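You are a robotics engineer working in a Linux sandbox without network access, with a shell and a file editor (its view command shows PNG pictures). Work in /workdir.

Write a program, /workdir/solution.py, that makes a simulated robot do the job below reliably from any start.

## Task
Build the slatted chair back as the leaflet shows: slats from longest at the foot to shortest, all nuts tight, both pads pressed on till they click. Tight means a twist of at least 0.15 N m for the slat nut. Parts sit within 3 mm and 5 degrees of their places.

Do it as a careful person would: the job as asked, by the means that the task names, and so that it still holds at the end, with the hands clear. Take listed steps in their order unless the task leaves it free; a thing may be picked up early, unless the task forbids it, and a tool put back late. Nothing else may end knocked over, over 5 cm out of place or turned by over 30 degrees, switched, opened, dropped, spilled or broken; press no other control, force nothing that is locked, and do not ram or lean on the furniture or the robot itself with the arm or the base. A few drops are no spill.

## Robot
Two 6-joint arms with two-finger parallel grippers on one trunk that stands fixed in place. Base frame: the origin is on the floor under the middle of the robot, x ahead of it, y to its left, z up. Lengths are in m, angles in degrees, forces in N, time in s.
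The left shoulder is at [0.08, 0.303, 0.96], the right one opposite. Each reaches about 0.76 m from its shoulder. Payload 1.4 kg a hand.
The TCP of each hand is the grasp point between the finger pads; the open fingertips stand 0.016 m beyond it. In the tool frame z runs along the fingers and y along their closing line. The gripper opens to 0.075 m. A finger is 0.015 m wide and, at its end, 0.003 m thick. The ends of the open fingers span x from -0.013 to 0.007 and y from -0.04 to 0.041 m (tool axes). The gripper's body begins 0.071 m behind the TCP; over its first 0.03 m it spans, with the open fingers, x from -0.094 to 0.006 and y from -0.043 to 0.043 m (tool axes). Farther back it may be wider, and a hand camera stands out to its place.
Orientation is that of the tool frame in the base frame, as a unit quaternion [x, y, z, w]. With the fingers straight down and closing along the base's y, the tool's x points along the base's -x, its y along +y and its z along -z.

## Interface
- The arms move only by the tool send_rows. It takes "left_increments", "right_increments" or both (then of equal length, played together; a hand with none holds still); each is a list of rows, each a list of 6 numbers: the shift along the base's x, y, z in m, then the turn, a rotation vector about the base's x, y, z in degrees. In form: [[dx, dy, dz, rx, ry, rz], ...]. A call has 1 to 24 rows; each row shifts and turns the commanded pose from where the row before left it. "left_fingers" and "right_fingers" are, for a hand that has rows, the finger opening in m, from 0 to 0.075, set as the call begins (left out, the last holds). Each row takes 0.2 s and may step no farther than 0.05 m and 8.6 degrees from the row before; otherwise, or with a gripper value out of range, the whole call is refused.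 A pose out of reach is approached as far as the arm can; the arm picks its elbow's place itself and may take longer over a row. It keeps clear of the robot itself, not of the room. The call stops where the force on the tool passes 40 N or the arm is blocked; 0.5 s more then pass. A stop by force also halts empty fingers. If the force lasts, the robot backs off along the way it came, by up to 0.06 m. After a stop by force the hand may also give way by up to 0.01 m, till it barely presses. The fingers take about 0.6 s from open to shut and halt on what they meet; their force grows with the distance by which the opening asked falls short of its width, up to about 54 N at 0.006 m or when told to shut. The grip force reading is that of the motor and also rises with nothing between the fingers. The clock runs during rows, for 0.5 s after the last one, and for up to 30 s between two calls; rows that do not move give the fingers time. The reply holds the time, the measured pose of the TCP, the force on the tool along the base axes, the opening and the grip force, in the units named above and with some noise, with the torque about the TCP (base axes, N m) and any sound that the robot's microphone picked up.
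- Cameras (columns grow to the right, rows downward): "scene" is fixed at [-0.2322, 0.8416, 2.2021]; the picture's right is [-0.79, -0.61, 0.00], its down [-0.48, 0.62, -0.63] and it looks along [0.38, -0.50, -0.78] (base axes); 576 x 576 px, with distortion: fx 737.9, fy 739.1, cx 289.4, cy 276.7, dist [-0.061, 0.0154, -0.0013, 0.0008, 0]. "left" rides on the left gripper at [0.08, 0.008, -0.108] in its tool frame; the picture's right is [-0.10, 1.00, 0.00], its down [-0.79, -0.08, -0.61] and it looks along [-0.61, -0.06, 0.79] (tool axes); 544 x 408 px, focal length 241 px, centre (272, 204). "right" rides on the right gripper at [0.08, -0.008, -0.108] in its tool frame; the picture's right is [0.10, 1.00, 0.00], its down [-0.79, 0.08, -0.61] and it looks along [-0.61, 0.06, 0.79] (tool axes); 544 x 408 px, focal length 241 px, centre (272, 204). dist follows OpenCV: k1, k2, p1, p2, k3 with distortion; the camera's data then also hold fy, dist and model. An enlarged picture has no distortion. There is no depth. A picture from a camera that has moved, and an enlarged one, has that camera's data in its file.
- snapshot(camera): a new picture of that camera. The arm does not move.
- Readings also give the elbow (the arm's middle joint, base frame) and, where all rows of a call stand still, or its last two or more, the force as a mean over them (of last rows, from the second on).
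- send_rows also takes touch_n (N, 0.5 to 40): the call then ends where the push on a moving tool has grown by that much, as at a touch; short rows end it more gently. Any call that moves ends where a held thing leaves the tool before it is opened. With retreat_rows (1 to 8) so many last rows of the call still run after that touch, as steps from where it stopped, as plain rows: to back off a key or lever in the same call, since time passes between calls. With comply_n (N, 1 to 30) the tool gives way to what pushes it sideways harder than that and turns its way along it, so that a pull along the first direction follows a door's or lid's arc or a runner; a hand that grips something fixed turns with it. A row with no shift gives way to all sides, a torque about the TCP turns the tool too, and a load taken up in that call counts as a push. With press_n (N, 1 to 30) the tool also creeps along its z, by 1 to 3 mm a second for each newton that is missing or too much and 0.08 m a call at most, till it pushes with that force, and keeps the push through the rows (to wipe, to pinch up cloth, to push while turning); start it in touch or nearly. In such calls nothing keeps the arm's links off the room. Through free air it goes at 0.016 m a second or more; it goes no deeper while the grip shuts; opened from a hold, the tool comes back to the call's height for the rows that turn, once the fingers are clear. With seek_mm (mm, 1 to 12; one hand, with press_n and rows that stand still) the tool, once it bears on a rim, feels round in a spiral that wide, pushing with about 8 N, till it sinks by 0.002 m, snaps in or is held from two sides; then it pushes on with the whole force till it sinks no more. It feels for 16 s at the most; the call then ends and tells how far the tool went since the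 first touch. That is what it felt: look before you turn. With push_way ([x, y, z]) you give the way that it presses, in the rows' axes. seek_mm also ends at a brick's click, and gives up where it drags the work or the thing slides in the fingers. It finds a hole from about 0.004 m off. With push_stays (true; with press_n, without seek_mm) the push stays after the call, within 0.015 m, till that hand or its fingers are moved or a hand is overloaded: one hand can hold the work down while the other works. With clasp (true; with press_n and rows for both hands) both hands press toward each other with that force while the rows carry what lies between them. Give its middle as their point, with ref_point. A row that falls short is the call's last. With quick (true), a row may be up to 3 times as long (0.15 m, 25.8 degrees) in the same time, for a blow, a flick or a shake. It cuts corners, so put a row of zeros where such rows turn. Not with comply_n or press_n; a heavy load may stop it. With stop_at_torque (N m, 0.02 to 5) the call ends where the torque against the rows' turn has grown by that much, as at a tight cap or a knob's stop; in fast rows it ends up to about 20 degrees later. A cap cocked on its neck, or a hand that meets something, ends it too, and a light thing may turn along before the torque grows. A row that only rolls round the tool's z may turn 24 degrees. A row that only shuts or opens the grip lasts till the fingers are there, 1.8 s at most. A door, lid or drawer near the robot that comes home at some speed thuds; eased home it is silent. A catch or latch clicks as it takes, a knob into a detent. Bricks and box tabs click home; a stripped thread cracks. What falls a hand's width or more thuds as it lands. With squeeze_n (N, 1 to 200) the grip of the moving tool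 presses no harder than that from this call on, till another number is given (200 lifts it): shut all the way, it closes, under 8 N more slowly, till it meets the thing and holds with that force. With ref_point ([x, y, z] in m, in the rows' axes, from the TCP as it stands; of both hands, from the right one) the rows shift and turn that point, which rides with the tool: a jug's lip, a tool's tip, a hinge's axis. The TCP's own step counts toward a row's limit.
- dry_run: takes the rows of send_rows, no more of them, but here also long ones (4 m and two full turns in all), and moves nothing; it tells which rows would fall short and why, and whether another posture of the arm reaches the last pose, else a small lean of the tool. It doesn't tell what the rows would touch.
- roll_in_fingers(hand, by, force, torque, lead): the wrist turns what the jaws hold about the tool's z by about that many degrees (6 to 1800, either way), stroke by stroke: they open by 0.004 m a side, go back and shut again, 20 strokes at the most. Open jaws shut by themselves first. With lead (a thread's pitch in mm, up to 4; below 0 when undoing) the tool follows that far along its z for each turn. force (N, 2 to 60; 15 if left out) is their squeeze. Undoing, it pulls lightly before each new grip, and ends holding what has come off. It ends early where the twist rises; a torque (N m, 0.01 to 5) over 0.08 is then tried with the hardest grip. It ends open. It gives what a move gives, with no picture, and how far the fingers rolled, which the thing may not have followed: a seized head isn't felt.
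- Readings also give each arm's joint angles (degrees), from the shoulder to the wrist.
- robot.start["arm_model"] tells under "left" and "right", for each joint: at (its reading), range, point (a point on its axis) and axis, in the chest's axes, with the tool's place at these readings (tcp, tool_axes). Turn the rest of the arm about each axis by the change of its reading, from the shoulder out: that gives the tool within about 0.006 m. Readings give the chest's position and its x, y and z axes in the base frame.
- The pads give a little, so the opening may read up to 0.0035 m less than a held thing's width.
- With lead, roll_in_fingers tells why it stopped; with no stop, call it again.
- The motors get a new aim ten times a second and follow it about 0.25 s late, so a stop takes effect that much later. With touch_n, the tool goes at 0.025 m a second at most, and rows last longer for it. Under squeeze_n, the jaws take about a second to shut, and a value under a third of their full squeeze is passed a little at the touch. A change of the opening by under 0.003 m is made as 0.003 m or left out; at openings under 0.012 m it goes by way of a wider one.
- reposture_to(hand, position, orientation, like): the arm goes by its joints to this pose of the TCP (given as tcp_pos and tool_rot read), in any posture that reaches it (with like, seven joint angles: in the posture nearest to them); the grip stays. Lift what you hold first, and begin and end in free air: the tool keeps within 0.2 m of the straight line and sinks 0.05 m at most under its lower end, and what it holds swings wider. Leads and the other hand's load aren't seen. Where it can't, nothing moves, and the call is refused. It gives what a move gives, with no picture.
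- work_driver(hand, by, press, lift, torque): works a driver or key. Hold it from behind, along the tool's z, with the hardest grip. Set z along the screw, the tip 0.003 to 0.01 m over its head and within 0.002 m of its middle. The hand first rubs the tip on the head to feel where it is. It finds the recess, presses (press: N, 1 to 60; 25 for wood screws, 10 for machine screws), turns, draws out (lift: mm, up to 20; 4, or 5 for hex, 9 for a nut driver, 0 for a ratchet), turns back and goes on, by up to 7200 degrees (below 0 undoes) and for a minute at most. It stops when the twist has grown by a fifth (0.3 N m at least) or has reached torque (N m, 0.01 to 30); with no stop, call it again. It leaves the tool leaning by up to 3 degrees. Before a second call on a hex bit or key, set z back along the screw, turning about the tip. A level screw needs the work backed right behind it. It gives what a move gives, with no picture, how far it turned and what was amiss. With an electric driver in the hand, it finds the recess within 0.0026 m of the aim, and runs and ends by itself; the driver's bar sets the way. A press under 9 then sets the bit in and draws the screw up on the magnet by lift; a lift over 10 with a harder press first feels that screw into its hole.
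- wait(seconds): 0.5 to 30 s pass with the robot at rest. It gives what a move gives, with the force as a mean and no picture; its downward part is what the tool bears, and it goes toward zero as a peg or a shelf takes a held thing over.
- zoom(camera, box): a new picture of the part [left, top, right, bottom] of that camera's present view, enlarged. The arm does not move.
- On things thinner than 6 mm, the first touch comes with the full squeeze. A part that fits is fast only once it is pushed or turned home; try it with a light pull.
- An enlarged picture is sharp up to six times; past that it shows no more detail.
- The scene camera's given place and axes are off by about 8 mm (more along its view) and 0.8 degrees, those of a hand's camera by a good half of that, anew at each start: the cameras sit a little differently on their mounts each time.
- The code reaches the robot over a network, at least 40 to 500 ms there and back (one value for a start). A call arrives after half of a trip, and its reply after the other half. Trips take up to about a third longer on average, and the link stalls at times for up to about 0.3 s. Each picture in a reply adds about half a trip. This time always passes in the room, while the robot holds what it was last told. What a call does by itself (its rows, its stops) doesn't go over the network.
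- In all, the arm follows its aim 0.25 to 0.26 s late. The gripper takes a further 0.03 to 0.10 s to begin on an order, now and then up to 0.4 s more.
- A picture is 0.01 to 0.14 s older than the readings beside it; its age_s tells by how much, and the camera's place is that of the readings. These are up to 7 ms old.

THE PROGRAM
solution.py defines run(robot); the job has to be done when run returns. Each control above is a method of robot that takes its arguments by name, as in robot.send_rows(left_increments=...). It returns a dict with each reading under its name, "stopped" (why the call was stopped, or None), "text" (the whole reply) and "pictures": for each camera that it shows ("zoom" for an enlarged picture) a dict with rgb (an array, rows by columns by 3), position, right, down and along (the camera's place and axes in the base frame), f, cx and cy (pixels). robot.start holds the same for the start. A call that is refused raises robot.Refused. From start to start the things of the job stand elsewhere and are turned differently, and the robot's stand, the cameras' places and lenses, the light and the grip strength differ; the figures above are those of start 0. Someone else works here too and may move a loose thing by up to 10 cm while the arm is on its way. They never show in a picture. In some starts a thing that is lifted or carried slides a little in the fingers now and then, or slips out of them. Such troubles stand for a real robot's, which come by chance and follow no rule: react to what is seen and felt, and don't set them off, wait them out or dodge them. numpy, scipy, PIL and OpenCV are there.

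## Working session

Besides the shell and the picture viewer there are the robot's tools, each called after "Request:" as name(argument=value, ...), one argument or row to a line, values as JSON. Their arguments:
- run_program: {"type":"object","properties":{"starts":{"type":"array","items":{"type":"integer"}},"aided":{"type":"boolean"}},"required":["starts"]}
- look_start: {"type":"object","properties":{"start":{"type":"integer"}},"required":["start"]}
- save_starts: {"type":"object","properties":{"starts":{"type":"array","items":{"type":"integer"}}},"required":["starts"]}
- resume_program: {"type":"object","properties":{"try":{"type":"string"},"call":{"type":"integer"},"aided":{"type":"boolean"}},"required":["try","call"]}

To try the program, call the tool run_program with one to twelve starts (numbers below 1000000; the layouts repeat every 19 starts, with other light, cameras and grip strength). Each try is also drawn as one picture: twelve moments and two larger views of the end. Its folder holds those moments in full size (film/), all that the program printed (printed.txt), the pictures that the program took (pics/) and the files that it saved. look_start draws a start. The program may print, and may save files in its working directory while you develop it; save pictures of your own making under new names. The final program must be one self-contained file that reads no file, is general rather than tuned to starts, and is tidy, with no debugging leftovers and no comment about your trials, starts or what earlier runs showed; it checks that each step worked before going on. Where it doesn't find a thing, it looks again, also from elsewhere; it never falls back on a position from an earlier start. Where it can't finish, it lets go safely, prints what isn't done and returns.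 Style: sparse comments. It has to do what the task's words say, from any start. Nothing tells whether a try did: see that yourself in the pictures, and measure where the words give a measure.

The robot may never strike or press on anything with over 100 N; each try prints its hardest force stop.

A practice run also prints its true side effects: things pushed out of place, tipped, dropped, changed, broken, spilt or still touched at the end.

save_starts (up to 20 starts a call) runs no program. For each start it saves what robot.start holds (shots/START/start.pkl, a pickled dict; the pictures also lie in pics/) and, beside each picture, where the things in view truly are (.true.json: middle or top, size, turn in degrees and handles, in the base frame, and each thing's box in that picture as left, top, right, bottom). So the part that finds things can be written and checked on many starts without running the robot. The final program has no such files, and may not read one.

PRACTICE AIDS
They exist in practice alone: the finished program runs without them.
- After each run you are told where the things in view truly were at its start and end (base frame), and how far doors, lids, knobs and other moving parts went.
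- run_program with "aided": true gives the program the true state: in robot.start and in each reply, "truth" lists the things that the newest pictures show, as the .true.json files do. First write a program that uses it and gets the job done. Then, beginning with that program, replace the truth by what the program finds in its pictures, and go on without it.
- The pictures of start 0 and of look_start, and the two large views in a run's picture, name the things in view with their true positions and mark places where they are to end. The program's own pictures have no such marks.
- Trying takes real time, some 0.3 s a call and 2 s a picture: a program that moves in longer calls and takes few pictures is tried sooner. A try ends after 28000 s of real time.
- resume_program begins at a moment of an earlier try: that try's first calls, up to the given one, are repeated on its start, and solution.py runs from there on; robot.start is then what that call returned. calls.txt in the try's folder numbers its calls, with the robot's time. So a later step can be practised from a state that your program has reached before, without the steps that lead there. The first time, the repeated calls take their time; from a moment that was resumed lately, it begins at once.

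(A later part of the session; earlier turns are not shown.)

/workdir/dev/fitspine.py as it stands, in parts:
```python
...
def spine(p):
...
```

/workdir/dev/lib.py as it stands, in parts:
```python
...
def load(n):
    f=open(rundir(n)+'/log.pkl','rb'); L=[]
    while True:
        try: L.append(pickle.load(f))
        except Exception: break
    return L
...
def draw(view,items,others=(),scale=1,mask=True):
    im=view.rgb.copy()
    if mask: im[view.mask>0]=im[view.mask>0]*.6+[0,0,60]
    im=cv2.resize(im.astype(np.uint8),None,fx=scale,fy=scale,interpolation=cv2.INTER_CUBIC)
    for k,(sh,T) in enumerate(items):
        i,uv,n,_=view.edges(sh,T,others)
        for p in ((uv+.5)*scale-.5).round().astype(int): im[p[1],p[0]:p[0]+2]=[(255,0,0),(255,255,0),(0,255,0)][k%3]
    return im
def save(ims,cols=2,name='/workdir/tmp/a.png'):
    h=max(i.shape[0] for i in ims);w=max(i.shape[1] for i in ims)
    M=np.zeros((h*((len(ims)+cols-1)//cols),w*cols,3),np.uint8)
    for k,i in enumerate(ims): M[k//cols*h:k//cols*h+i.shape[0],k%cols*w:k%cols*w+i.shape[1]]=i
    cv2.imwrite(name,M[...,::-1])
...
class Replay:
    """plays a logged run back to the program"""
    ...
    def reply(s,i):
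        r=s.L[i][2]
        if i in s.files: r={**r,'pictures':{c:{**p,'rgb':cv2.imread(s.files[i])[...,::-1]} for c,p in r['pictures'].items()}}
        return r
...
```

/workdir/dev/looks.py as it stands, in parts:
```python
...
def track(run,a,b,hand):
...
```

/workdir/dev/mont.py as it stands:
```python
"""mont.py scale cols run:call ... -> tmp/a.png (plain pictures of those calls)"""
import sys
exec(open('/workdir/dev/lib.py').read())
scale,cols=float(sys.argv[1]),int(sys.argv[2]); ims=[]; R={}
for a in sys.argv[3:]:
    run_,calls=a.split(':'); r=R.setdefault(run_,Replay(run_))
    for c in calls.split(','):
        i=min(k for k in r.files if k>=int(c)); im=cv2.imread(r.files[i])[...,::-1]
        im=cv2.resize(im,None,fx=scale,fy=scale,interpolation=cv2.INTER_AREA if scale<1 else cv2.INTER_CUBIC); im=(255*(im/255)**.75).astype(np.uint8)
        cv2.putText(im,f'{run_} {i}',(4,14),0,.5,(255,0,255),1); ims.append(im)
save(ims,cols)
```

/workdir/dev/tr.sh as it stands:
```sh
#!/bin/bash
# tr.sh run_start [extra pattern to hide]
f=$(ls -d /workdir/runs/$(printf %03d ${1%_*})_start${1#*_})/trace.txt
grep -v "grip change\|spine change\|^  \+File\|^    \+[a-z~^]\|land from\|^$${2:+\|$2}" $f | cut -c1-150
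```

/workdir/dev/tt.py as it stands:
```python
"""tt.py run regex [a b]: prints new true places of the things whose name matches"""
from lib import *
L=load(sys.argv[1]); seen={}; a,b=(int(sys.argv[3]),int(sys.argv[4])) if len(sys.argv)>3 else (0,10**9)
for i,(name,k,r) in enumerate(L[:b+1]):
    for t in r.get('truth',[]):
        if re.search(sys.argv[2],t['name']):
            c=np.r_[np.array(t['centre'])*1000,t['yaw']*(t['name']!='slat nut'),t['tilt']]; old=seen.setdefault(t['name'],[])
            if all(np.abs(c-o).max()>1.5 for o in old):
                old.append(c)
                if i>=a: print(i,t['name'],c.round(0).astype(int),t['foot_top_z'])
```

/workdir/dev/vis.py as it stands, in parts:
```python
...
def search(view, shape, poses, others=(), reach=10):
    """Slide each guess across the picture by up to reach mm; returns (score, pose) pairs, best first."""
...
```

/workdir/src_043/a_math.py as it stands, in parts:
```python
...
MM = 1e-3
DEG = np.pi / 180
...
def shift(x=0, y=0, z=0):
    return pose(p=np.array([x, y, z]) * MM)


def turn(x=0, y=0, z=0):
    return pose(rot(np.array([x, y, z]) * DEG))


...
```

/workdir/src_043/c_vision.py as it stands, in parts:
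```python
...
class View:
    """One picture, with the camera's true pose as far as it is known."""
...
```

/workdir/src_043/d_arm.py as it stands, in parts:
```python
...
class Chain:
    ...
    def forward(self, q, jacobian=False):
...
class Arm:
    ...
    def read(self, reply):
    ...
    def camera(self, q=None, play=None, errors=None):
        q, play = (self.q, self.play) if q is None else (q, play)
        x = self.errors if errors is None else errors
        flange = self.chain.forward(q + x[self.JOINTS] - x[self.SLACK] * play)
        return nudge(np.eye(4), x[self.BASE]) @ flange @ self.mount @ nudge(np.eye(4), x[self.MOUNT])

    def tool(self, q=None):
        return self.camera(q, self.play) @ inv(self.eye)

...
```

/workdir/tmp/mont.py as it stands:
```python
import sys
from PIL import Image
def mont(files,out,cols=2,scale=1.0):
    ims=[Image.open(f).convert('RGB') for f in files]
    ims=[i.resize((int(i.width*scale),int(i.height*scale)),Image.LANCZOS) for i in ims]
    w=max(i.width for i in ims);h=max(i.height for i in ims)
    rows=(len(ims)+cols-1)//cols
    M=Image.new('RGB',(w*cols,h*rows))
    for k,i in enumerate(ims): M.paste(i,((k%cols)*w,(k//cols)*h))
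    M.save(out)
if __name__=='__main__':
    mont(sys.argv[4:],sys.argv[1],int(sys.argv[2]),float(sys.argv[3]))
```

```bash
cd /workdir; python3 dev/mont.py 1 2 43_68:1567,1579,1600,1639 | head -5; python3 dev/tt.py 43_75 "long slat" 330 1013 | cut -c1-160 | grep -v extra | head -20; bash dev/tr.sh 43_75 "pushed\|twist" | awk '$1>405' | head -70
```

```text
330 long slat [347   7 781 -91   0] [0.768, 0.795]
572 long slat [348  51 775  87  99] [0.753, 0.797]
 408  788.9 sight: part at [-2.06  2.78  1.09  1.01  0.6 ]
 414  799.0 landed    [-0.27  0.47 -2.01  0.65  0.19  0.14] pulses 5 [-0.91  2.17 -0.1 ]
 417  801.5 sight: part at [ 0.86 -0.58 -5.16  0.73 -0.  ]
 423  811.4 recognise short slat 0.82 n 168 [ 332.44 -155.87  776.74] yaw -1.3 slope 0.5 moved [ 1.88 -0.62 -0.57  0.36 -0.34  0.23]
 423  811.4 sits True [ 0.92 -0.59  0.71  0.36 -0.34  0.23]
 423  811.4 ===== nut 1
 423  811.4 ===== extra long slat
 426  816.8 recognise extra long slat 0.65 n 527 [336.49  84.35 776.32] yaw -1.8 slope 0.5 moved [ 0.15  0.38  0.22  0.31 -0.14 -0.53]
 426  816.8 sits True [ 0.21  0.38  0.14  0.31 -0.14 -0.53]
 429  826.7 look right [ 451.07 -332.84] from [ 283.82 -323.12 1021.17] yaw 0.2 slope 20.5
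 430  826.7 recognise nut 0.77 n 332 [ 514.43 -242.85  761.17] yaw 0.3 slope 0.2 moved [-1.57 -0.85  1.64 -0.15 -0.13  0.3 ]
 430  826.7 plan [ 514.43 -242.85  761.17] yaw 0.3 slope 0.2 cost 0.6 ('right', 'tool yaw 0 tilt 8 lean -0')
 433  836.9 recognise nut 0.81 n 314 [ 513.77 -243.39  763.2 ] yaw 44.8 slope 0.1 moved [-0.66 -0.54  2.03 -0.01  0.11 44.51]
 433  836.9 plan [ 513.77 -243.39  763.2 ] yaw 44.8 slope 0.1 cost 0.2 ('right', 'tool yaw -0 tilt 8 lean -0')
 437  846.0 landed    [ 0.88  0.33 -0.04 -0.37 -0.64  0.12] pulses 1 [-0.27 -0.06 -0.08]
 438  848.0 grasp right miss [ 0.99  0.22  0.15 -0.41 -0.67  0.11] width 25.1
 441  850.3 insert right
 444  856.1 sight: part at [-4.04  2.28 38.02 -0.78 -0.43]
 449  863.6 sight: part at [ 1.91 -0.83  6.66  0.55 -0.3 ]
 455  873.8 landed    [-0.46 -0.47 -3.27  0.08  0.56 -0.22] pulses 5 [-1.18 -1.42  0.32]
 458  876.0 sight: part at [ 0.12  0.22 -7.08  1.5   0.81]
 464  886.6 recognise nut 0.79 n 310 [335.44  86.17 791.02] yaw -91.8 slope 0.3 moved [ 0.05 -0.03  0.83  0.09 -0.28 -0.57]
 464  886.6 sits True [ 0.48 -0.01  6.36  0.09 -0.28 -0.57]
 472  908.8 landed    [ 0.8   0.53 -0.37  0.77 -0.31 -0.25] pulses 1 [-0.96  0.46  0.55]
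 486  924.5 twist left by 223/224 w 24.6 from [ 0.5  0.6 -0.3] T 3 6 5 6 6 4 5 1 3 6 7 5 7 [-1. -2.  7.] [(0.764, -91.0), (0.789, 95.0)]
 503  949.4 twist left by 222/224 w 23.5 from [ 0.3 -0.3 -0.5] T 8 5 5 2 1 4 -1 2 6 3 7 4 7 [-1.  0.  7.] [(0.764, -91.0), (0.788, -117.0)]
 520  973.9 twist left by 222/224 w 23.5 from [-0.1  0.2 -1.3] T 4 6 3 4 5 3 4 1 6 5 8 10 5 [ 1. -1.  8.] [(0.764, -91.0), (0.787, 18.0)]
 537  998.6 twist left by 222/224 w 23.5 from [ 0.2  0.6 -0.2] T 6 1 5 3 5 5 3 4 4 3 2 3 5 [ 1. -1.  8.] [(0.764, -91.0), (0.787, 153.0)]
 554 1023.2 twist left by 222/224 w 23.5 from [ 0.4  0.7 -0.3] T 1 6 9 7 2 3 2 7 5 6 1 7 4 [-1. -0.  7.] [(0.764, -91.0), (0.786, -71.0)]
 571 1047.5 twist left by 223/224 w 23.5 from [-0.3 -0.6 -0.5] T 7 6 8 3 2 3 5 2 4 2 9 5 5 [-0. -1.  8.] [(0.764, -91.0), (0.786, 64.0)]
 588 1072.7 twist left by 223/224 w 23.5 from [-0.1  0.  -0.6] T 3 7 6 5 4 6 4 6 2 10 3 5 4 [-0. -0.  6.] [(0.764, -91.0), (0.785, -162.0)]
 605 1096.9 twist left by 223/224 w 23.5 from [ 0.1 -0.9 -0.3] T 5 5 4 2 4 3 4 2 7 2 2 5 4 [ 0. -2.  6.] [(0.764, -91.0), (0.784, -27.0)]
 622 1121.8 twist left by 222/224 w 23.5 from [-0.2  0.  -1.2] T 7 5 3 6 7 3 5 7 6 7 11 10 8 [-0. -1.  7.] [(0.764, -91.0), (0.784, 109.0)]
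 627 1133.2 landed    [-0.26  1.06 -0.56  0.39  0.03 -0.19] pulses 1 [-1.61  0.84  0.7 ]
 638 1146.2 twist left by 157/160 w 24.0 from [-0.3  1.1 -0.6] T 2 4 5 6 3 5 5 10 28 31 [-0. -3.  7.] [(0.764, -91.0), (0.783, -45.0)]
 648 1162.9 twist left by 17/20 w 23.2 from [ 0.4  0.6 -0.5] T 11 10 -2 22 45 [-3.  2.  1.] [(0.764, -91.0), (0.783, -46.0)]
 653 1170.9 recognise nut 0.78 n 316 [338.4   84.1  785.05] yaw -91.7 slope 0.2 moved [-0.33  0.19  1.52  0.35 -0.6  -0.27]
 653 1170.9 sits True [ 0.53  0.12  0.41  0.35 -0.6  -0.27]
 653 1170.9 ===== nut 2
 653 1170.9 ===== long slat
 656 1175.4 recognise long slat none at [336.15   4.42 775.45] yaw -1.7 slope 0.8 best 0.43
 659 1180.7 recognise long slat none at [335.23   5.68 774.99] yaw -1.7 slope 0.9 best 0.51
 663 1189.1 recognise long slat none at [335.94   2.24 776.29] yaw -1.5 slope 0.5 best 0.45
 663 1189.1 sits False [ 0.65  0.07  0.47  0.14 -0.07  0.15]
 663 1189.1 TROUBLE in mount : the long slat does not sit on its seat
 663 1189.1 recover
 665 1193.0 ===== nut 2
 665 1193.0 ===== long slat
 667 1196.6 look left [335.94   2.24] from [ 264.46  172.91 1022.14] yaw -90.7 slope 20.4
 669 1200.8 look left [381.07  87.16] from [ 304.72  192.76 1015.94] yaw -90.2 slope 9.8
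 674 1217.3 look right [381.07 -92.84] from [ 201.32 -146.22 1012.18] yaw -0.1 slope 19.1
 675 1217.3 recognise long slat none at [323.78  50.16 773.53] yaw 179.0 slope 0.0 best 0.75
 679 1232.8 look left [551.07  87.16] from [ 349.47  160.97 1015.07] yaw 1.8 slope 21.3
 681 1239.9 look left [370.41  37.74] from [366.94  31.   917.92] yaw -89.9 slope 0.4
 682 1239.9 recognise long slat none at [343.63  49.94 765.51] yaw -6.6 slope 13.0 best 0.46
 683 1239.9 recognise long slat none at [334.42  50.99 767.53] yaw -3.0 slope 0.0 best 0.49
 684 1239.9 recognise long slat none at [308.57  52.41 767.46] yaw 0.4 slope 13.0 best 0.53
 689 1258.5 look right [551.07 -92.84] from [ 348.61 -162.59 1013.25] yaw -1.4 slope 20.5
 692 1270.4 look left [381.07 267.16] from [ 348.01  190.65 1015.94] yaw 90.6 slope 12.8
 695 1281.3 look right [ 381.07 -272.84] from [ 230.19 -279.68 1014.32] yaw 0.2 slope 10.2
 697 1288.0 look left [551.07 267.16] from [ 343.54  273.97 1016.71] yaw -0.2 slope 19.8
 699 1292.6 look right [ 551.07 -272.84] from [ 342.08 -275.2  1009.58] yaw -0.1 slope 18.8
 702 1302.8 look right [332.28 -15.75] from [297.78 -63.88 961.65] yaw 89.5 slope 9.7
 703 1302.8 recognise long slat none at [332.37  40.08 780.46] yaw -177.5 slope 13.0 best 0.53
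 704 1302.8 recognise long slat none at [333.75  50.12 766.86] yaw -177.5 slope 13.0 best 0.52
 705 1302.8 recognise long slat none at [332.19  55.43 754.53] yaw 176.0 slope 0.0 best 0.58
 709 1318.7 look left [381.07 447.16] from [ 269.34  354.55 1021.91] yaw 90.8 slope 14.0
 711 1324.4 look right [ 381.07 -452.84] from [ 271.46 -363.33 1018.38] yaw -90.9 slope 12.8
 713 1331.1 look right [ 235.82 -756.44] from [ 197.48 -655.68  912.22] yaw -43.7 slope 20.4
 715 1336.1 look left [551.07 447.16] from [ 379.79  353.77 1015.65] yaw 90.8 slope 12.5
```

View /workdir/tmp/a.png

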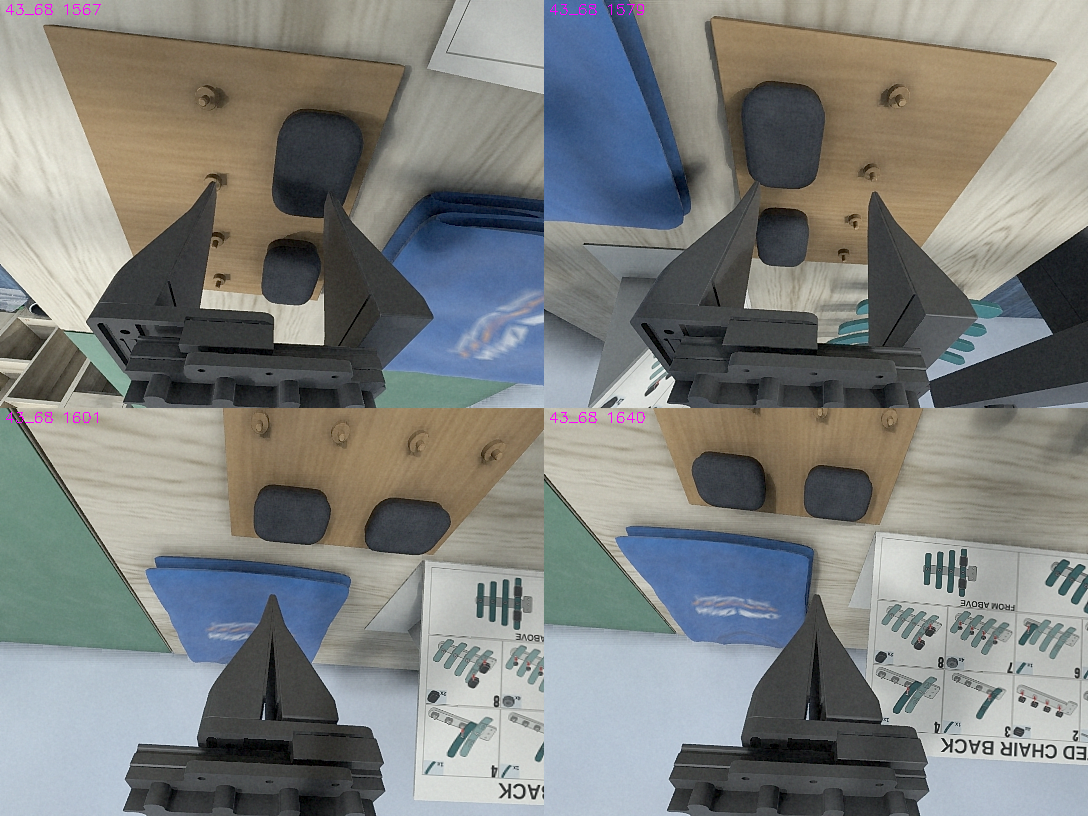

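```bash
cd /workdir; bash dev/tr.sh 43_68 "pushed\|sight\|twist" | grep -A1 "calibrated\|pulled\|recognise nut.*\[4[6-9]\|recognise nut.*\[5" | grep -v "^--" | head -30; cd dev; python3 - <<'EOF'
from looks import *
for i,name,k,job,arm in track('43_68',1563,1580,'right'):
    if name=='snapshot':
        print(i,name,'q',arm.q/DEG,'tool',arm.tool()[:3,3]/MM,'aim-q',(arm.aim-arm.q)/DEG)
print(job.table, job.spine[:3,3]); print(arm.errors[:6]/UN, arm.errors[6:12]/DEG, arm.errors[12:18]/UN)
r=Replay('43_68')
for i in (1564,1567,1579):
    print(i,[(t['name'],t['centre']) for t in r.L[i][2]['truth'] if 'pad' in t['name'] or 'spine' in t['name']], r.L[i][2]['pictures']['right'].get('age_s'), r.L[i-1][2]['text'][-200:])
EOF
```

```text
  60  140.7 calibrated [433.48  70.15 751.99] yaw -90.2 slope 0.0 [array([ 8.35,  2.63, -3.69, -0.62, -0.24, -0.38]), array([ 5.69,  1.68,  3.4 ,  0.8
  62  144.5 look right [347.74  70.15] from [281.86  17.33 920.09] yaw -1.3 slope 21.5
  77  175.9 pulled [335.1   65.93 752.82] yaw -90.0 slope 0.5
  77  175.9 ===== buffer 1
1564 snapshot q [  7.45 -16.01 111.32  59.25  91.4    7.98] tool [ 279.41 -264.82 1022.94] aim-q [-0.16 -0.25 -1.98  1.56  0.39 -0.41]
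1567 snapshot q [ 4.77 69.03 29.42 73.83 88.45 95.61] tool [ 570.58 -208.    849.87] aim-q [ 0.26  1.55 -2.94  5.17 -0.24  0.71]
1576 snapshot q [  7.41 -15.97 111.28  59.17  91.21   7.94] tool [ 279.79 -265.96 1023.02] aim-q [ 0.38 -0.3  -0.41  1.62  0.55 -0.49]
1579 snapshot q [ -0.82  67.02  32.6   75.29  80.19 -90.7 ] tool [ 558.89 -322.57  848.71] aim-q [-0.46  2.99 -5.76  3.53 -0.62 -0.58]
0.751993961610509 [0.35 0.08 0.75]
[-0.3  -4.21 -4.41 -0.46 -1.11 -0.1 ] [ 0.02  1.24 -1.52  5.62  1.04 -0.34] [ 1.51 -0.61 -5.93  0.46 -0.35 -0.35]
1564 [('backrest spine', [0.378, 0.076, 0.764]), ('lumbar pad', [0.603, -0.205, 0.763]), ('lumbar pad', [0.603, -0.325, 0.763])] 0.093 elbow: [0.0082, -0.307, 1.2139]
right joints allow a turn about the tool's z of: [120.0, -130.0]
chest position: [-0.0, -0.0001, 0.9599]
chest axes: [[1.0, 0.0, 0.0], [0.0, 1.0, 0.0], [0.0, 0.0, 1.0]]
1567 [('backrest spine', [0.378, 0.076, 0.764]), ('lumbar pad', [0.603, -0.205, 0.763]), ('lumbar pad', [0.603, -0.325, 0.763])] 0.103 ight_elbow: [0.3261, -0.278, 1.054]
right joints allow a turn about the tool's z of: [20.0, 0.0]
chest position: [-0.0, -0.0001, 0.9599]
chest axes: [[1.0, 0.0, 0.0], [0.0, 1.0, 0.0], [0.0, 0.0, 1.0]]
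1579 [('backrest spine', [0.378, 0.076, 0.764]), ('lumbar pad', [0.603, -0.205, 0.763]), ('lumbar pad', [0.603, -0.325, 0.763])] 0.087 ht_elbow: [0.323, -0.3039, 1.0631]
right joints allow a turn about the tool's z of: [0.0, -20.0]
chest position: [-0.0, -0.0001, 0.9599]
chest axes: [[1.0, 0.0, 0.0], [0.0, 1.0, 0.0], [0.0, 0.0, 1.0]]
```

```bash
cd /workdir/dev; python3 - <<'EOF'
from lib import *
r=Replay('43_68')
for i in list(range(1564,1572))+list(range(1577,1582)):
    n,k,rep=r.L[i]; print(i,n,len(k.get('right_increments',[])),rep.get('time'),rep.get('right_joint angles'),rep.get('right_tcp_pos'),rep.get('stopped'), [ (c,p['position']) for c,p in (rep.get('pictures') or {}).items()])
print(r.L[1566][2]['text'][:900]); print(np.array(r.L[1566][1]['right_increments']).round(3)[-10:])
EOF
cat > /workdir/dev/t_ov.py <<'EOF'
"""t_ov.py run call hand kind x y z yaw"""
from looks import *
run,call,hand=sys.argv[1],int(sys.argv[2]),sys.argv[3]; kind=eval(sys.argv[4]); x,y,z,yaw=map(float,sys.argv[5:9])
for i,name,k,job,arm in track(run,call,call,hand):
    r=Replay(run); v=View(r.reply(i)['pictures'][hand],arm)
    save([draw(v,[(kind.shape,shift(x,y,z)@turn(z=yaw))],scale=2)],1)
EOF
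python3 t_ov.py 43_68 1567 right PAD 566.7 -207 762 90
```

```text
1564 snapshot 0 None None None None [('right', array([ 0.2 , -0.27,  1.08]))]
1565 zoom 0 None None None None [('zoom', array([ 0.2 , -0.27,  1.08]))]
1566 send_rows 23 2057.8 [4.8, 69.0, 0.0, 29.4, 73.8, 88.5, 95.6] [0.608, -0.2059, 0.8415] None []
1567 snapshot 0 None None None None [('right', array([ 0.59, -0.13,  0.95]))]
1568 zoom 0 None None None None [('zoom', array([ 0.59, -0.13,  0.95]))]
1569 zoom 0 None None None None [('zoom', array([ 0.59, -0.13,  0.95]))]
1570 zoom 0 None None None None [('zoom', array([ 0.59, -0.13,  0.95]))]
1571 zoom 0 None None None None [('zoom', array([ 0.59, -0.13,  0.95]))]
1577 zoom 0 None None None None [('zoom', array([ 0.2 , -0.27,  1.08]))]
1578 send_rows 23 2085.4 [-0.8, 67.0, 0.0, 32.6, 75.3, 80.2, -90.7] [0.5967, -0.3226, 0.837] None []
1579 snapshot 0 None None None None [('right', array([ 0.6 , -0.42,  0.93]))]
1580 zoom 0 None None None None [('zoom', array([ 0.6 , -0.42,  0.93]))]
1581 zoom 0 None None None None [('zoom', array([ 0.6 , -0.42,  0.93]))]
time: 2057.8
left_tcp_pos: [0.2436, 0.591, 0.8648]
left_tool_rot: [-0.421, 0.906, 0.04, 0.009]
left_ft_force: [-0.5, -0.2, 0.1]
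left_mean force: [0.21, -0.12, 0.16]
left_torque: [-0.02, 0.0, 0.02]
left_gripper_width: 0.075
left_gripper_force: 0.1
left_joint angles: [-55.4, 26.6, 0.0, 97.9, 52.3, 93.4, -5.7]
left_elbow: [0.1389, 0.414, 1.1961]
right_tcp_pos: [0.608, -0.2059, 0.8415]
right_tool_rot: [0.71, 0.701, 0.06, 0.032]
right_ft_force: [-3.9, -0.1, -0.1]
right_mean force: [-4.11, -0.53, -0.56]
right_torque: [-0.04, -0.14, 0.0]
right_gripper_width: 0.0682
right_gripper_force: 0.1
right_joint angles: [4.8, 69.0, 0.0, 29.4, 73.8, 88.5, 95.6]
right_elbow: [0.3261, -0.278, 1.054]
right joints allow a turn about the tool's z of: [20.0, 0.0]
chest position: [-0.0, -0.0001, 0.9599]
chest axes: [[1.0, 0.0, 0.0], [0.0, 1.0, 0.0], [0.0, 0.0, 1.0]]
[[ 0.02  0.   -0.01  0.92  1.61 -5.8 ]
 [ 0.02  0.   -0.01  0.63  1.21 -4.46]
 [ 0.02  0.   -0.01  0.54  1.22 -4.47]
 [ 0.01  0.   -0.01  0.45  1.22 -4.48]
 [ 0.01  0.   -0.01  0.36  1.22 -4.49]
 [ 0.    0.    0.    0.    0.    0.  ]
 [ 0.    0.    0.    0.    0.    0.  ]
 [ 0.    0.    0.    0.    0.    0.  ]
 [ 0.    0.    0.    0.    0.    0.  ]
 [ 0.    0.    0.    0.    0.    0.  ]]
```

View /workdir/tmp/a.png

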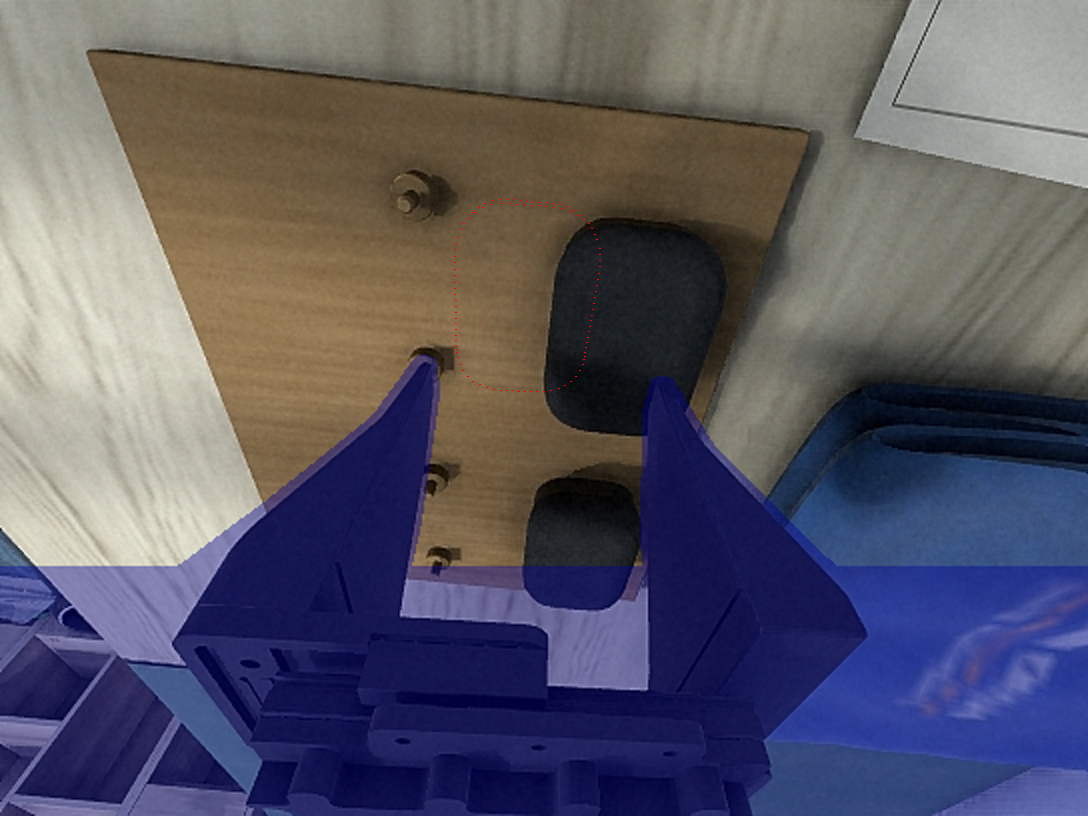

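```bash
cd /workdir/dev; python3 - <<'EOF'
from looks import *
np.set_printoptions(precision=4)
r=Replay('43_68')
for i in list(range(1566,1574))+list(range(1578,1583)):
    n,k,rep=r.L[i]; print(i,n,k.get('box'),rep.get('time'),rep.get('right_joint angles'),[ (p['position'],p['along'],p.get('age_s')) for c,p in (rep.get('pictures') or {}).items()])
for i,name,k,job,arm in track('43_68',1567,1567,'right'):
    F=arm.chain.forward(arm.q)@arm.mount; print('by joints',F[:3,3],F[:3,2]); C=arm.camera(); print('calibrated',C[:3,3],C[:3,2])
print([t for t in r.L[1567][2]['truth'] if 'pad' in t['name']])
print(r.L[1567][2]['text'][:600])
EOF
python3 mont.py .66 3 43_68:1568,1569,1570,1571,1580,1581
```

```text
1566 send_rows None 2057.8 [4.8, 69.0, 0.0, 29.4, 73.8, 88.5, 95.6] []
1567 snapshot None None None [(array([ 0.5879, -0.1306,  0.9506]), array([ 0.1566, -0.5799, -0.7995]), 0.103)]
1568 zoom [171, 80, 350, 215] None None [(array([ 0.588 , -0.1306,  0.9507]), array([ 0.1569, -0.5799, -0.7995]), 0.096)]
1569 zoom [212, 201, 369, 319] None None [(array([ 0.588 , -0.1306,  0.9505]), array([ 0.1569, -0.5799, -0.7995]), 0.087)]
1570 zoom [208, 64, 432, 232] None None [(array([ 0.5893, -0.1303,  0.9528]), array([ 0.1635, -0.5789, -0.7988]), 0.091)]
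1571 zoom [207, 112, 407, 262] None None [(array([ 0.5893, -0.1302,  0.9528]), array([ 0.1638, -0.5788, -0.7988]), 0.108)]
1572 send_rows None 2067.7 [4.8, 69.1, 0.0, 28.8, 73.8, 88.5, 95.7] []
1573 send_rows None 2068.9 [4.8, 70.3, 0.0, 29.7, 75.0, 88.5, 95.8] []
1578 send_rows None 2085.4 [-0.8, 67.0, 0.0, 32.6, 75.3, 80.2, -90.7] []
1579 snapshot None None None [(array([ 0.5968, -0.42  ,  0.931 ]), array([ 0.0041,  0.7337, -0.6794]), 0.087)]
1580 zoom [173, 60, 363, 203] None None [(array([ 0.5968, -0.42  ,  0.931 ]), array([ 0.0043,  0.7337, -0.6794]), 0.114)]
1581 zoom [124, 51, 357, 225] None None [(array([ 0.598 , -0.42  ,  0.9325]), array([ 0.0085,  0.7338, -0.6793]), 0.095)]
1582 zoom [162, 183, 316, 298] None None [(array([ 0.598 , -0.4203,  0.9325]), array([ 0.0089,  0.7339, -0.6793]), 0.11)]
by joints [ 0.5867 -0.1299  0.9506] [ 0.1568 -0.5795 -0.7998]
calibrated [ 0.5574 -0.1234  0.9547] [ 0.0986 -0.601  -0.7932]
[{'name': 'lumbar pad', 'centre': [0.603, -0.205, 0.763], 'size': [0.052, 0.074, 0.029], 'yaw': 0.0, 'tilt': 0, 'foot_top_z': [0.749, 0.778]}, {'name': 'lumbar pad', 'centre': [0.603, -0.325, 0.763], 'size': [0.052, 0.074, 0.029], 'yaw': 0.0, 'tilt': 0, 'foot_top_z': [0.749, 0.778]}]
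taken
```

View /workdir/tmp/a.png

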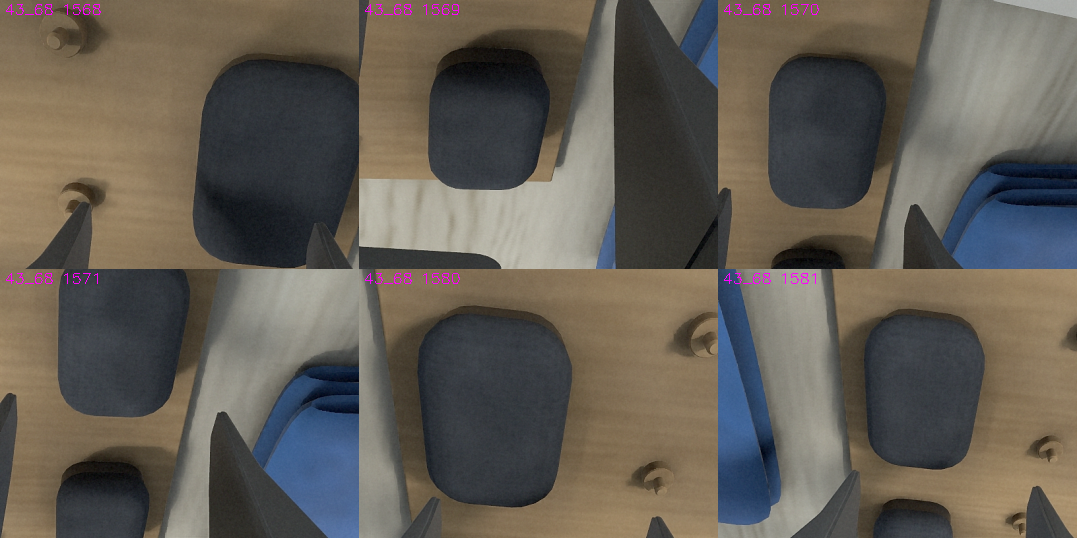

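```bash
cd /workdir/dev; cat > t_far.py <<'EOF'
import glob,re,sys,pickle,numpy as np
from lib import load
for d in sorted(glob.glob('/workdir/runs/04[03]_*')):
    run='%d_%s'%(int(d.split('/')[-1][:3]),d.split('start')[-1]); L=load(run); lines=open(d+'/trace.txt').read().split('\n'); out=[]
    for a,b in zip(lines,lines[1:]):
        if ' plan ' in a and 'recognise pad' in b and "'right'" in a:
            n=int(b.split()[0]); i=max(i for i in range(n) if 'right_joint angles' in L[i][2])
            if i<=int(a.split()[0]): continue
            q=L[i][2]['right_joint angles']; q0=L[max(j for j in range(i) if 'right_joint angles' in L[j][2])][2]['right_joint angles']
            m=re.search(r'moved \[(.*?)\]',b); mv=np.array(m[1].split(),float)[:3].round(0) if m else 'none'
            out.append(f"e{q0[3]:.0f}>{q[3]:.0f} fx{L[i][2]['right_mean force'][0]:.1f} {mv}")
    print(run,' | '.join(out[:5]))
EOF
python3 t_far.py 2>&1 | cut -c1-220; bash tr.sh 43_68 "pushed\|sight\|none at\|look " | awk '$1>1690' | head -30
```

```text
40_38 e110>34 fx-4.2 [1. 2. 1.] | e41>46 fx4.5 [-1.  0.  1.] | e110>36 fx-3.4 [1. 0. 1.]
40_41 e107>30 fx-4.4 [-2. -0.  1.] | e107>29 fx-3.7 [-1. -1.  1.]
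40_42 
40_44 e108>33 fx-4.0 [ 2. -5.  3.] | e108>33 fx-3.6 [ 3. -2.  2.]
40_47 e111>55 fx-3.7 [-1. -1.  3.] | e110>69 fx-3.3 [0. 1. 1.]
40_48 e118>49 fx-3.4 [-3. -1.  2.] | e47>48 fx4.1 [1. 1. 2.] | e48>48 fx3.5 [-0. -3. -1.] | e47>49 fx4.1 [0. 3. 0.] | e117>44 fx-4.1 [ 0. -1.  1.]
40_49 
40_50 e121>51 fx-3.0 [ 2. -1.  1.] | e121>63 fx-3.3 [1. 1. 1.]
40_51 
40_52 e114>46 fx-4.3 [-0. -2. -1.] | e113>33 fx-4.0 [ 1. -1.  0.]
40_53 e113>59 fx-2.6 [ 1. -0. -0.] | e61>62 fx4.0 [0. 0. 1.] | e113>49 fx-3.8 [-0. -0.  0.]
40_55 e113>49 fx-4.0 [ 0. -1.  0.] | e47>45 fx4.3 [-0. -0.  1.] | e47>48 fx4.1 [1. 2. 1.] | e46>46 fx3.5 [-2. -2. -1.] | e112>41 fx-4.5 [-1. -1. -0.]
43_58 e114>88 fx-2.6 [-0.  1.  0.] | e115>91 fx-2.4 [0. 1. 0.]
43_59 e83>34 fx-4.0 [-4.  1.  2.] | e111>36 fx-4.4 [-1. -0.  1.]
43_61 e112>76 fx-2.8 [-3. -2.  2.] | e48>71 fx3.4 [ 0. -1.  1.] | e53>81 fx2.9 [ 1.  0. -0.] | e52>71 fx2.8 [-1.  0.  0.] | e112>72 fx-3.2 [-0. -1.  2.]
43_62 e111>32 fx-4.2 [1. 2. 0.] | e110>32 fx-3.7 [ 2. -2. -0.]
43_64 e114>74 fx-2.9 [ 1. -2.  1.] | e114>84 fx-2.4 [ 2. -3.  0.]
43_65 e114>35 fx-4.2 [-3.  1.  2.] | e86>33 fx-4.2 [-2.  1. -0.] | e113>34 fx-4.2 [-2. -2. -0.]
43_66 e114>56 fx-3.4 [-5. -1.  3.] | e114>68 fx-2.2 [-0. -0.  1.]
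43_68 e111>29 fx-4.1 none | e111>33 fx-4.2 none | e111>43 fx-4.4 [5. 0. 1.] | e36>31 fx-2.1 [ 7. -0.  2.] | e33>34 fx1.4 [-4.  1.  1.]
43_70 e91>50 fx-3.9 [-3. -1.  1.] | e56>59 fx4.3 [-1.  0.  1.] | e59>58 fx3.8 [ 1. -0. -0.] | e58>59 fx3.0 [-1.  0.  0.] | e125>47 fx-3.1 [-0. -1.  0.]
43_73 e112>32 fx-3.8 [3. 2. 1.] | e112>38 fx-4.0 [ 2. -2.  1.]
43_74 e119>24 fx-3.0 [-2. -1.  3.] | e93>32 fx-4.2 [-1. -4.  1.] | e30>29 fx-3.2 [ 1. -1.  0.] | e35>37 fx4.9 [-0.  3.  1.] | e118>38 fx-4.1 [-0.  2.  1.]
43_75 
1691 2363.1 ===== pad 1
1693 2366.3 look right [ 433.48 -259.85] from [ 280.21 -265.66 1020.95] yaw -0.1 slope 20.1
1694 2366.3 recognise pad 0.86 n 169 [ 566.56 -207.11  761.62] yaw 89.9 slope 0.6 moved [ 2.56 -3.11  0.63 -0.52 -0.41 74.94]
1694 2366.3 plan [ 566.56 -207.11  761.62] yaw 89.9 slope 0.6 cost 8.7 ('right', 'tool yaw 90 tilt 8 lean -7')
1697 2375.9 recognise pad 0.86 n 192 [ 571.69 -206.95  762.25] yaw 89.5 slope 0.2 moved [ 5.13  0.16  0.63  0.29  0.52 -0.47]
1697 2375.9 plan [ 571.69 -206.95  762.25] yaw 89.5 slope 0.2 cost 8.5 ('right', 'tool yaw -91 tilt 0 lean 3')
1701 2386.4 recognise pad 0.86 n 190 [ 578.89 -207.2   764.08] yaw 89.8 slope 0.1 moved [ 7.2  -0.25  1.83 -0.22 -0.03  0.31]
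1701 2386.4 plan [ 578.89 -207.2   764.08] yaw 89.8 slope 0.1 cost 9.0 ('right', 'tool yaw 91 tilt 15 lean -6')
1705 2397.0 recognise pad 0.85 n 190 [ 575.32 -206.04  764.95] yaw 89.6 slope 0.4 moved [-3.57  1.17  0.87  0.52 -0.01 -0.15]
1705 2397.0 plan [ 575.32 -206.04  764.95] yaw 89.6 slope 0.4 cost 8.9 ('right', 'tool yaw 90 tilt 8 lean -9')
1709 2406.3 landed    [ 0.2  -0.79 -1.73 -0.84 -0.33 -0.14] pulses 1 [ 1.64  0.61 -0.18]
1710 2407.9 grasp right miss [ 0.22 -0.64 -1.64 -0.83 -0.34 -0.12] width 52.1
1713 2410.3 relay right [ 31.5 -43.   35.6] yaw 180.0 slope 2.2
1721 2424.0 plan [305.89  42.23 787.08] yaw 92.7 slope 2.5 cost 1.3 ('left', 'tool yaw -87 tilt 0 lean -5')
1726 2436.8 recognise pad 0.85 n 192 [307.55  39.97 790.08] yaw 93.6 slope 0.7 moved [ 1.65 -2.26  3.    0.56 -1.66  0.92]
1726 2436.8 plan [307.55  39.97 790.08] yaw 93.6 slope 0.7 cost 4.9 ('left', 'tool yaw -86 tilt -8 lean -1')
1730 2444.2 landed    [ 0.92  0.05  1.03 -0.33  0.15  0.18] pulses 1 [-0.91  0.63  0.92]
1731 2446.0 grasp left miss [ 1.02  0.27  1.05 -0.32  0.16  0.21] width 50.8
1734 2448.0 insert left
1748 2466.2 landed    [-0.42 -0.23 -0.45  0.31 -0.29  0.07] pulses 5 [-1.05  0.18  0.67]
1758 2477.0 recognise pad 0.86 n 194 [415.82 168.26 801.61] yaw 2.8 slope 0.2 moved [-0.01  0.13 -1.35 -0.34 -1.13  0.06]
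1758 2477.0 sits True [-0.61  0.19  1.46 -0.34 -1.13  0.06]
1768 2497.2 pressed right [-2.38 -3.85 19.23] clicks 0 deep 39
1777 2511.5    ! ['heard: snap']
1777 2512.9 pressed left [ 0.69  0.03 21.9 ] clicks 1 deep 51
1779 2515.8 ===== pad 2
1782 2523.4 look right [ 433.48 -259.85] from [ 283.95 -262.52 1029.54] yaw 0.2 slope 22.6
1783 2523.4 recognise pad 0.86 n 192 [ 565.61 -326.66  762.77] yaw 90.1 slope 0.6 moved [ -4.39  -0.66   1.78  -0.01  -0.62 -14.94]
1783 2523.4 plan [ 565.61 -326.66  762.77] yaw 90.1 slope 0.6 cost 3.4 ('right', 'tool yaw -90 tilt 15 lean 1')
1787 2530.4 TROUBLE in pick : the pad is not where it was
```

```bash
cd /workdir/dev; bash tr.sh 43_68 "pushed\|sight" | awk '$1>1778' | grep -v "none at\|look " | head -24; grep -c "" ../runs/043_start68/calls.txt; sed -n '1566,1574p' ../runs/043_start68/calls.txt | cut -c1-150; python3 - <<'EOF'
from lib import *
r=Replay('43_68'); ims=[]
for i in [1567,1568,1569,1570,1579,1580,1581,1582,1786,1787]:
    n,k,rep=r.L[i]; p=next(iter(r.reply(i)['pictures'].values()))
    if n=='zoom':
        b=k['box']; s=(b[2]-b[0])/544; im=cv2.warpAffine(np.ascontiguousarray(p['rgb']),np.array([[s,0,b[0]],[0,s,b[1]]],float),(544,408))
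    else: im=np.ascontiguousarray(p['rgb'])
    im=im[40:330,110:440].copy()
    for u in range(0,330,50): im[:,u:u+1]=(255,0,0)
    for v in range(0,290,50): im[v:v+1]=(255,0,0)
    cv2.putText(im,str(i),(4,14),0,.5,(255,0,255),1); ims.append(im)
save(ims,4)
EOF
```

```text
1779 2515.8 ===== pad 2
1783 2523.4 recognise pad 0.86 n 192 [ 565.61 -326.66  762.77] yaw 90.1 slope 0.6 moved [ -4.39  -0.66   1.78  -0.01  -0.62 -14.94]
1783 2523.4 plan [ 565.61 -326.66  762.77] yaw 90.1 slope 0.6 cost 3.4 ('right', 'tool yaw -90 tilt 15 lean 1')
1787 2530.4 TROUBLE in pick : the pad is not where it was
1787 2530.4 recover
1789 2536.4 ===== pad 2
1800 2563.8 recognise pad 0.83 n 196 [ 571.41 -324.4   760.14] yaw 89.5 slope 0.8 moved [  7.41 -22.4   -0.85  -0.9   -0.02  89.51]
1809 2585.6 recognise pad 0.77 n 190 [ 567.32 -326.    762.86] yaw 90.1 slope 0.9 moved [-24.68   6.     1.87  -0.36  -0.8   15.09]
1815 2597.9 recognise pad 0.68 n 126 [ 696.74 -207.58  776.39] yaw 178.4 slope 12.5 moved [  2.74  12.42  15.4  -11.14  -5.93  28.24]
1815 2597.9 plan [ 696.74 -207.58  776.39] yaw 178.4 slope 12.5 cost inf None
1821 2612.5 recognise pad 0.77 n 75 [ 553.89 -319.74  769.77] yaw -158.6 slope 43.1 moved [ -4.11 -21.74   8.77  51.96  28.24 146.62]
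1822 2612.5 plan [ 553.89 -319.74  769.77] yaw -158.6 slope 43.1 cost 28.7 ('right', 'tool yaw 21 tilt 8 lean -6')
1825 2628.3 TROUBLE in pick : the pad is not where it was
1825 2628.3 recover
1828 2636.5 ===== pad 2
1832 2641.2 recognise pad 0.75 n 70 [347.83 -22.55 754.52] yaw 96.0 slope 20.8 moved [ -0.17  13.45  -6.48 -12.2  -20.04  94.85]
1832 2641.2 plan [347.83 -22.55 754.52] yaw 96.0 slope 20.8 cost inf None
1868 2747.0 recognise pad 0.73 n 90 [293.02 -36.89 752.81] yaw 84.7 slope 12.9 moved [  3.02  -6.89  -8.18 -12.08   7.34  84.35]
1868 2747.0 plan [293.02 -36.89 752.81] yaw 84.7 slope 12.9 cost inf None
1871 2747.0 recognise pad 0.71 n 63 [376.34  74.57 782.53] yaw -89.4 slope 38.1 moved [ -12.06  -19.36   -4.07  -32.51  -35.43 -128.35]
1871 2747.0 plan [376.34  74.57 782.53] yaw -89.4 slope 38.1 cost inf None
1880 2774.2 recognise pad 0.78 n 192 [ 567.03 -326.01  763.02] yaw 89.9 slope 0.9 moved [-24.97   7.99   2.02  -0.48  -0.75  29.91]
1886 2798.2 recognise pad 0.84 n 80 [197.52 114.49 764.28] yaw -90.2 slope 11.8 moved [ -6.48   4.49   3.28 -16.93   7.24 178.88]
1886 2798.2 plan [197.52 114.49 764.28] yaw -90.2 slope 11.8 cost inf None
2203
1566 2057.8 s send_rows
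1567 2057.9 s snapshot
1568 2058.1 s zoom
1569 2058.8 s zoom
1570 2061.3 s zoom
1571 2064.0 s zoom
1572 2067.7 s send_rows
1573 2068.9 s send_rows
1574 2070.9 s send_rows
```

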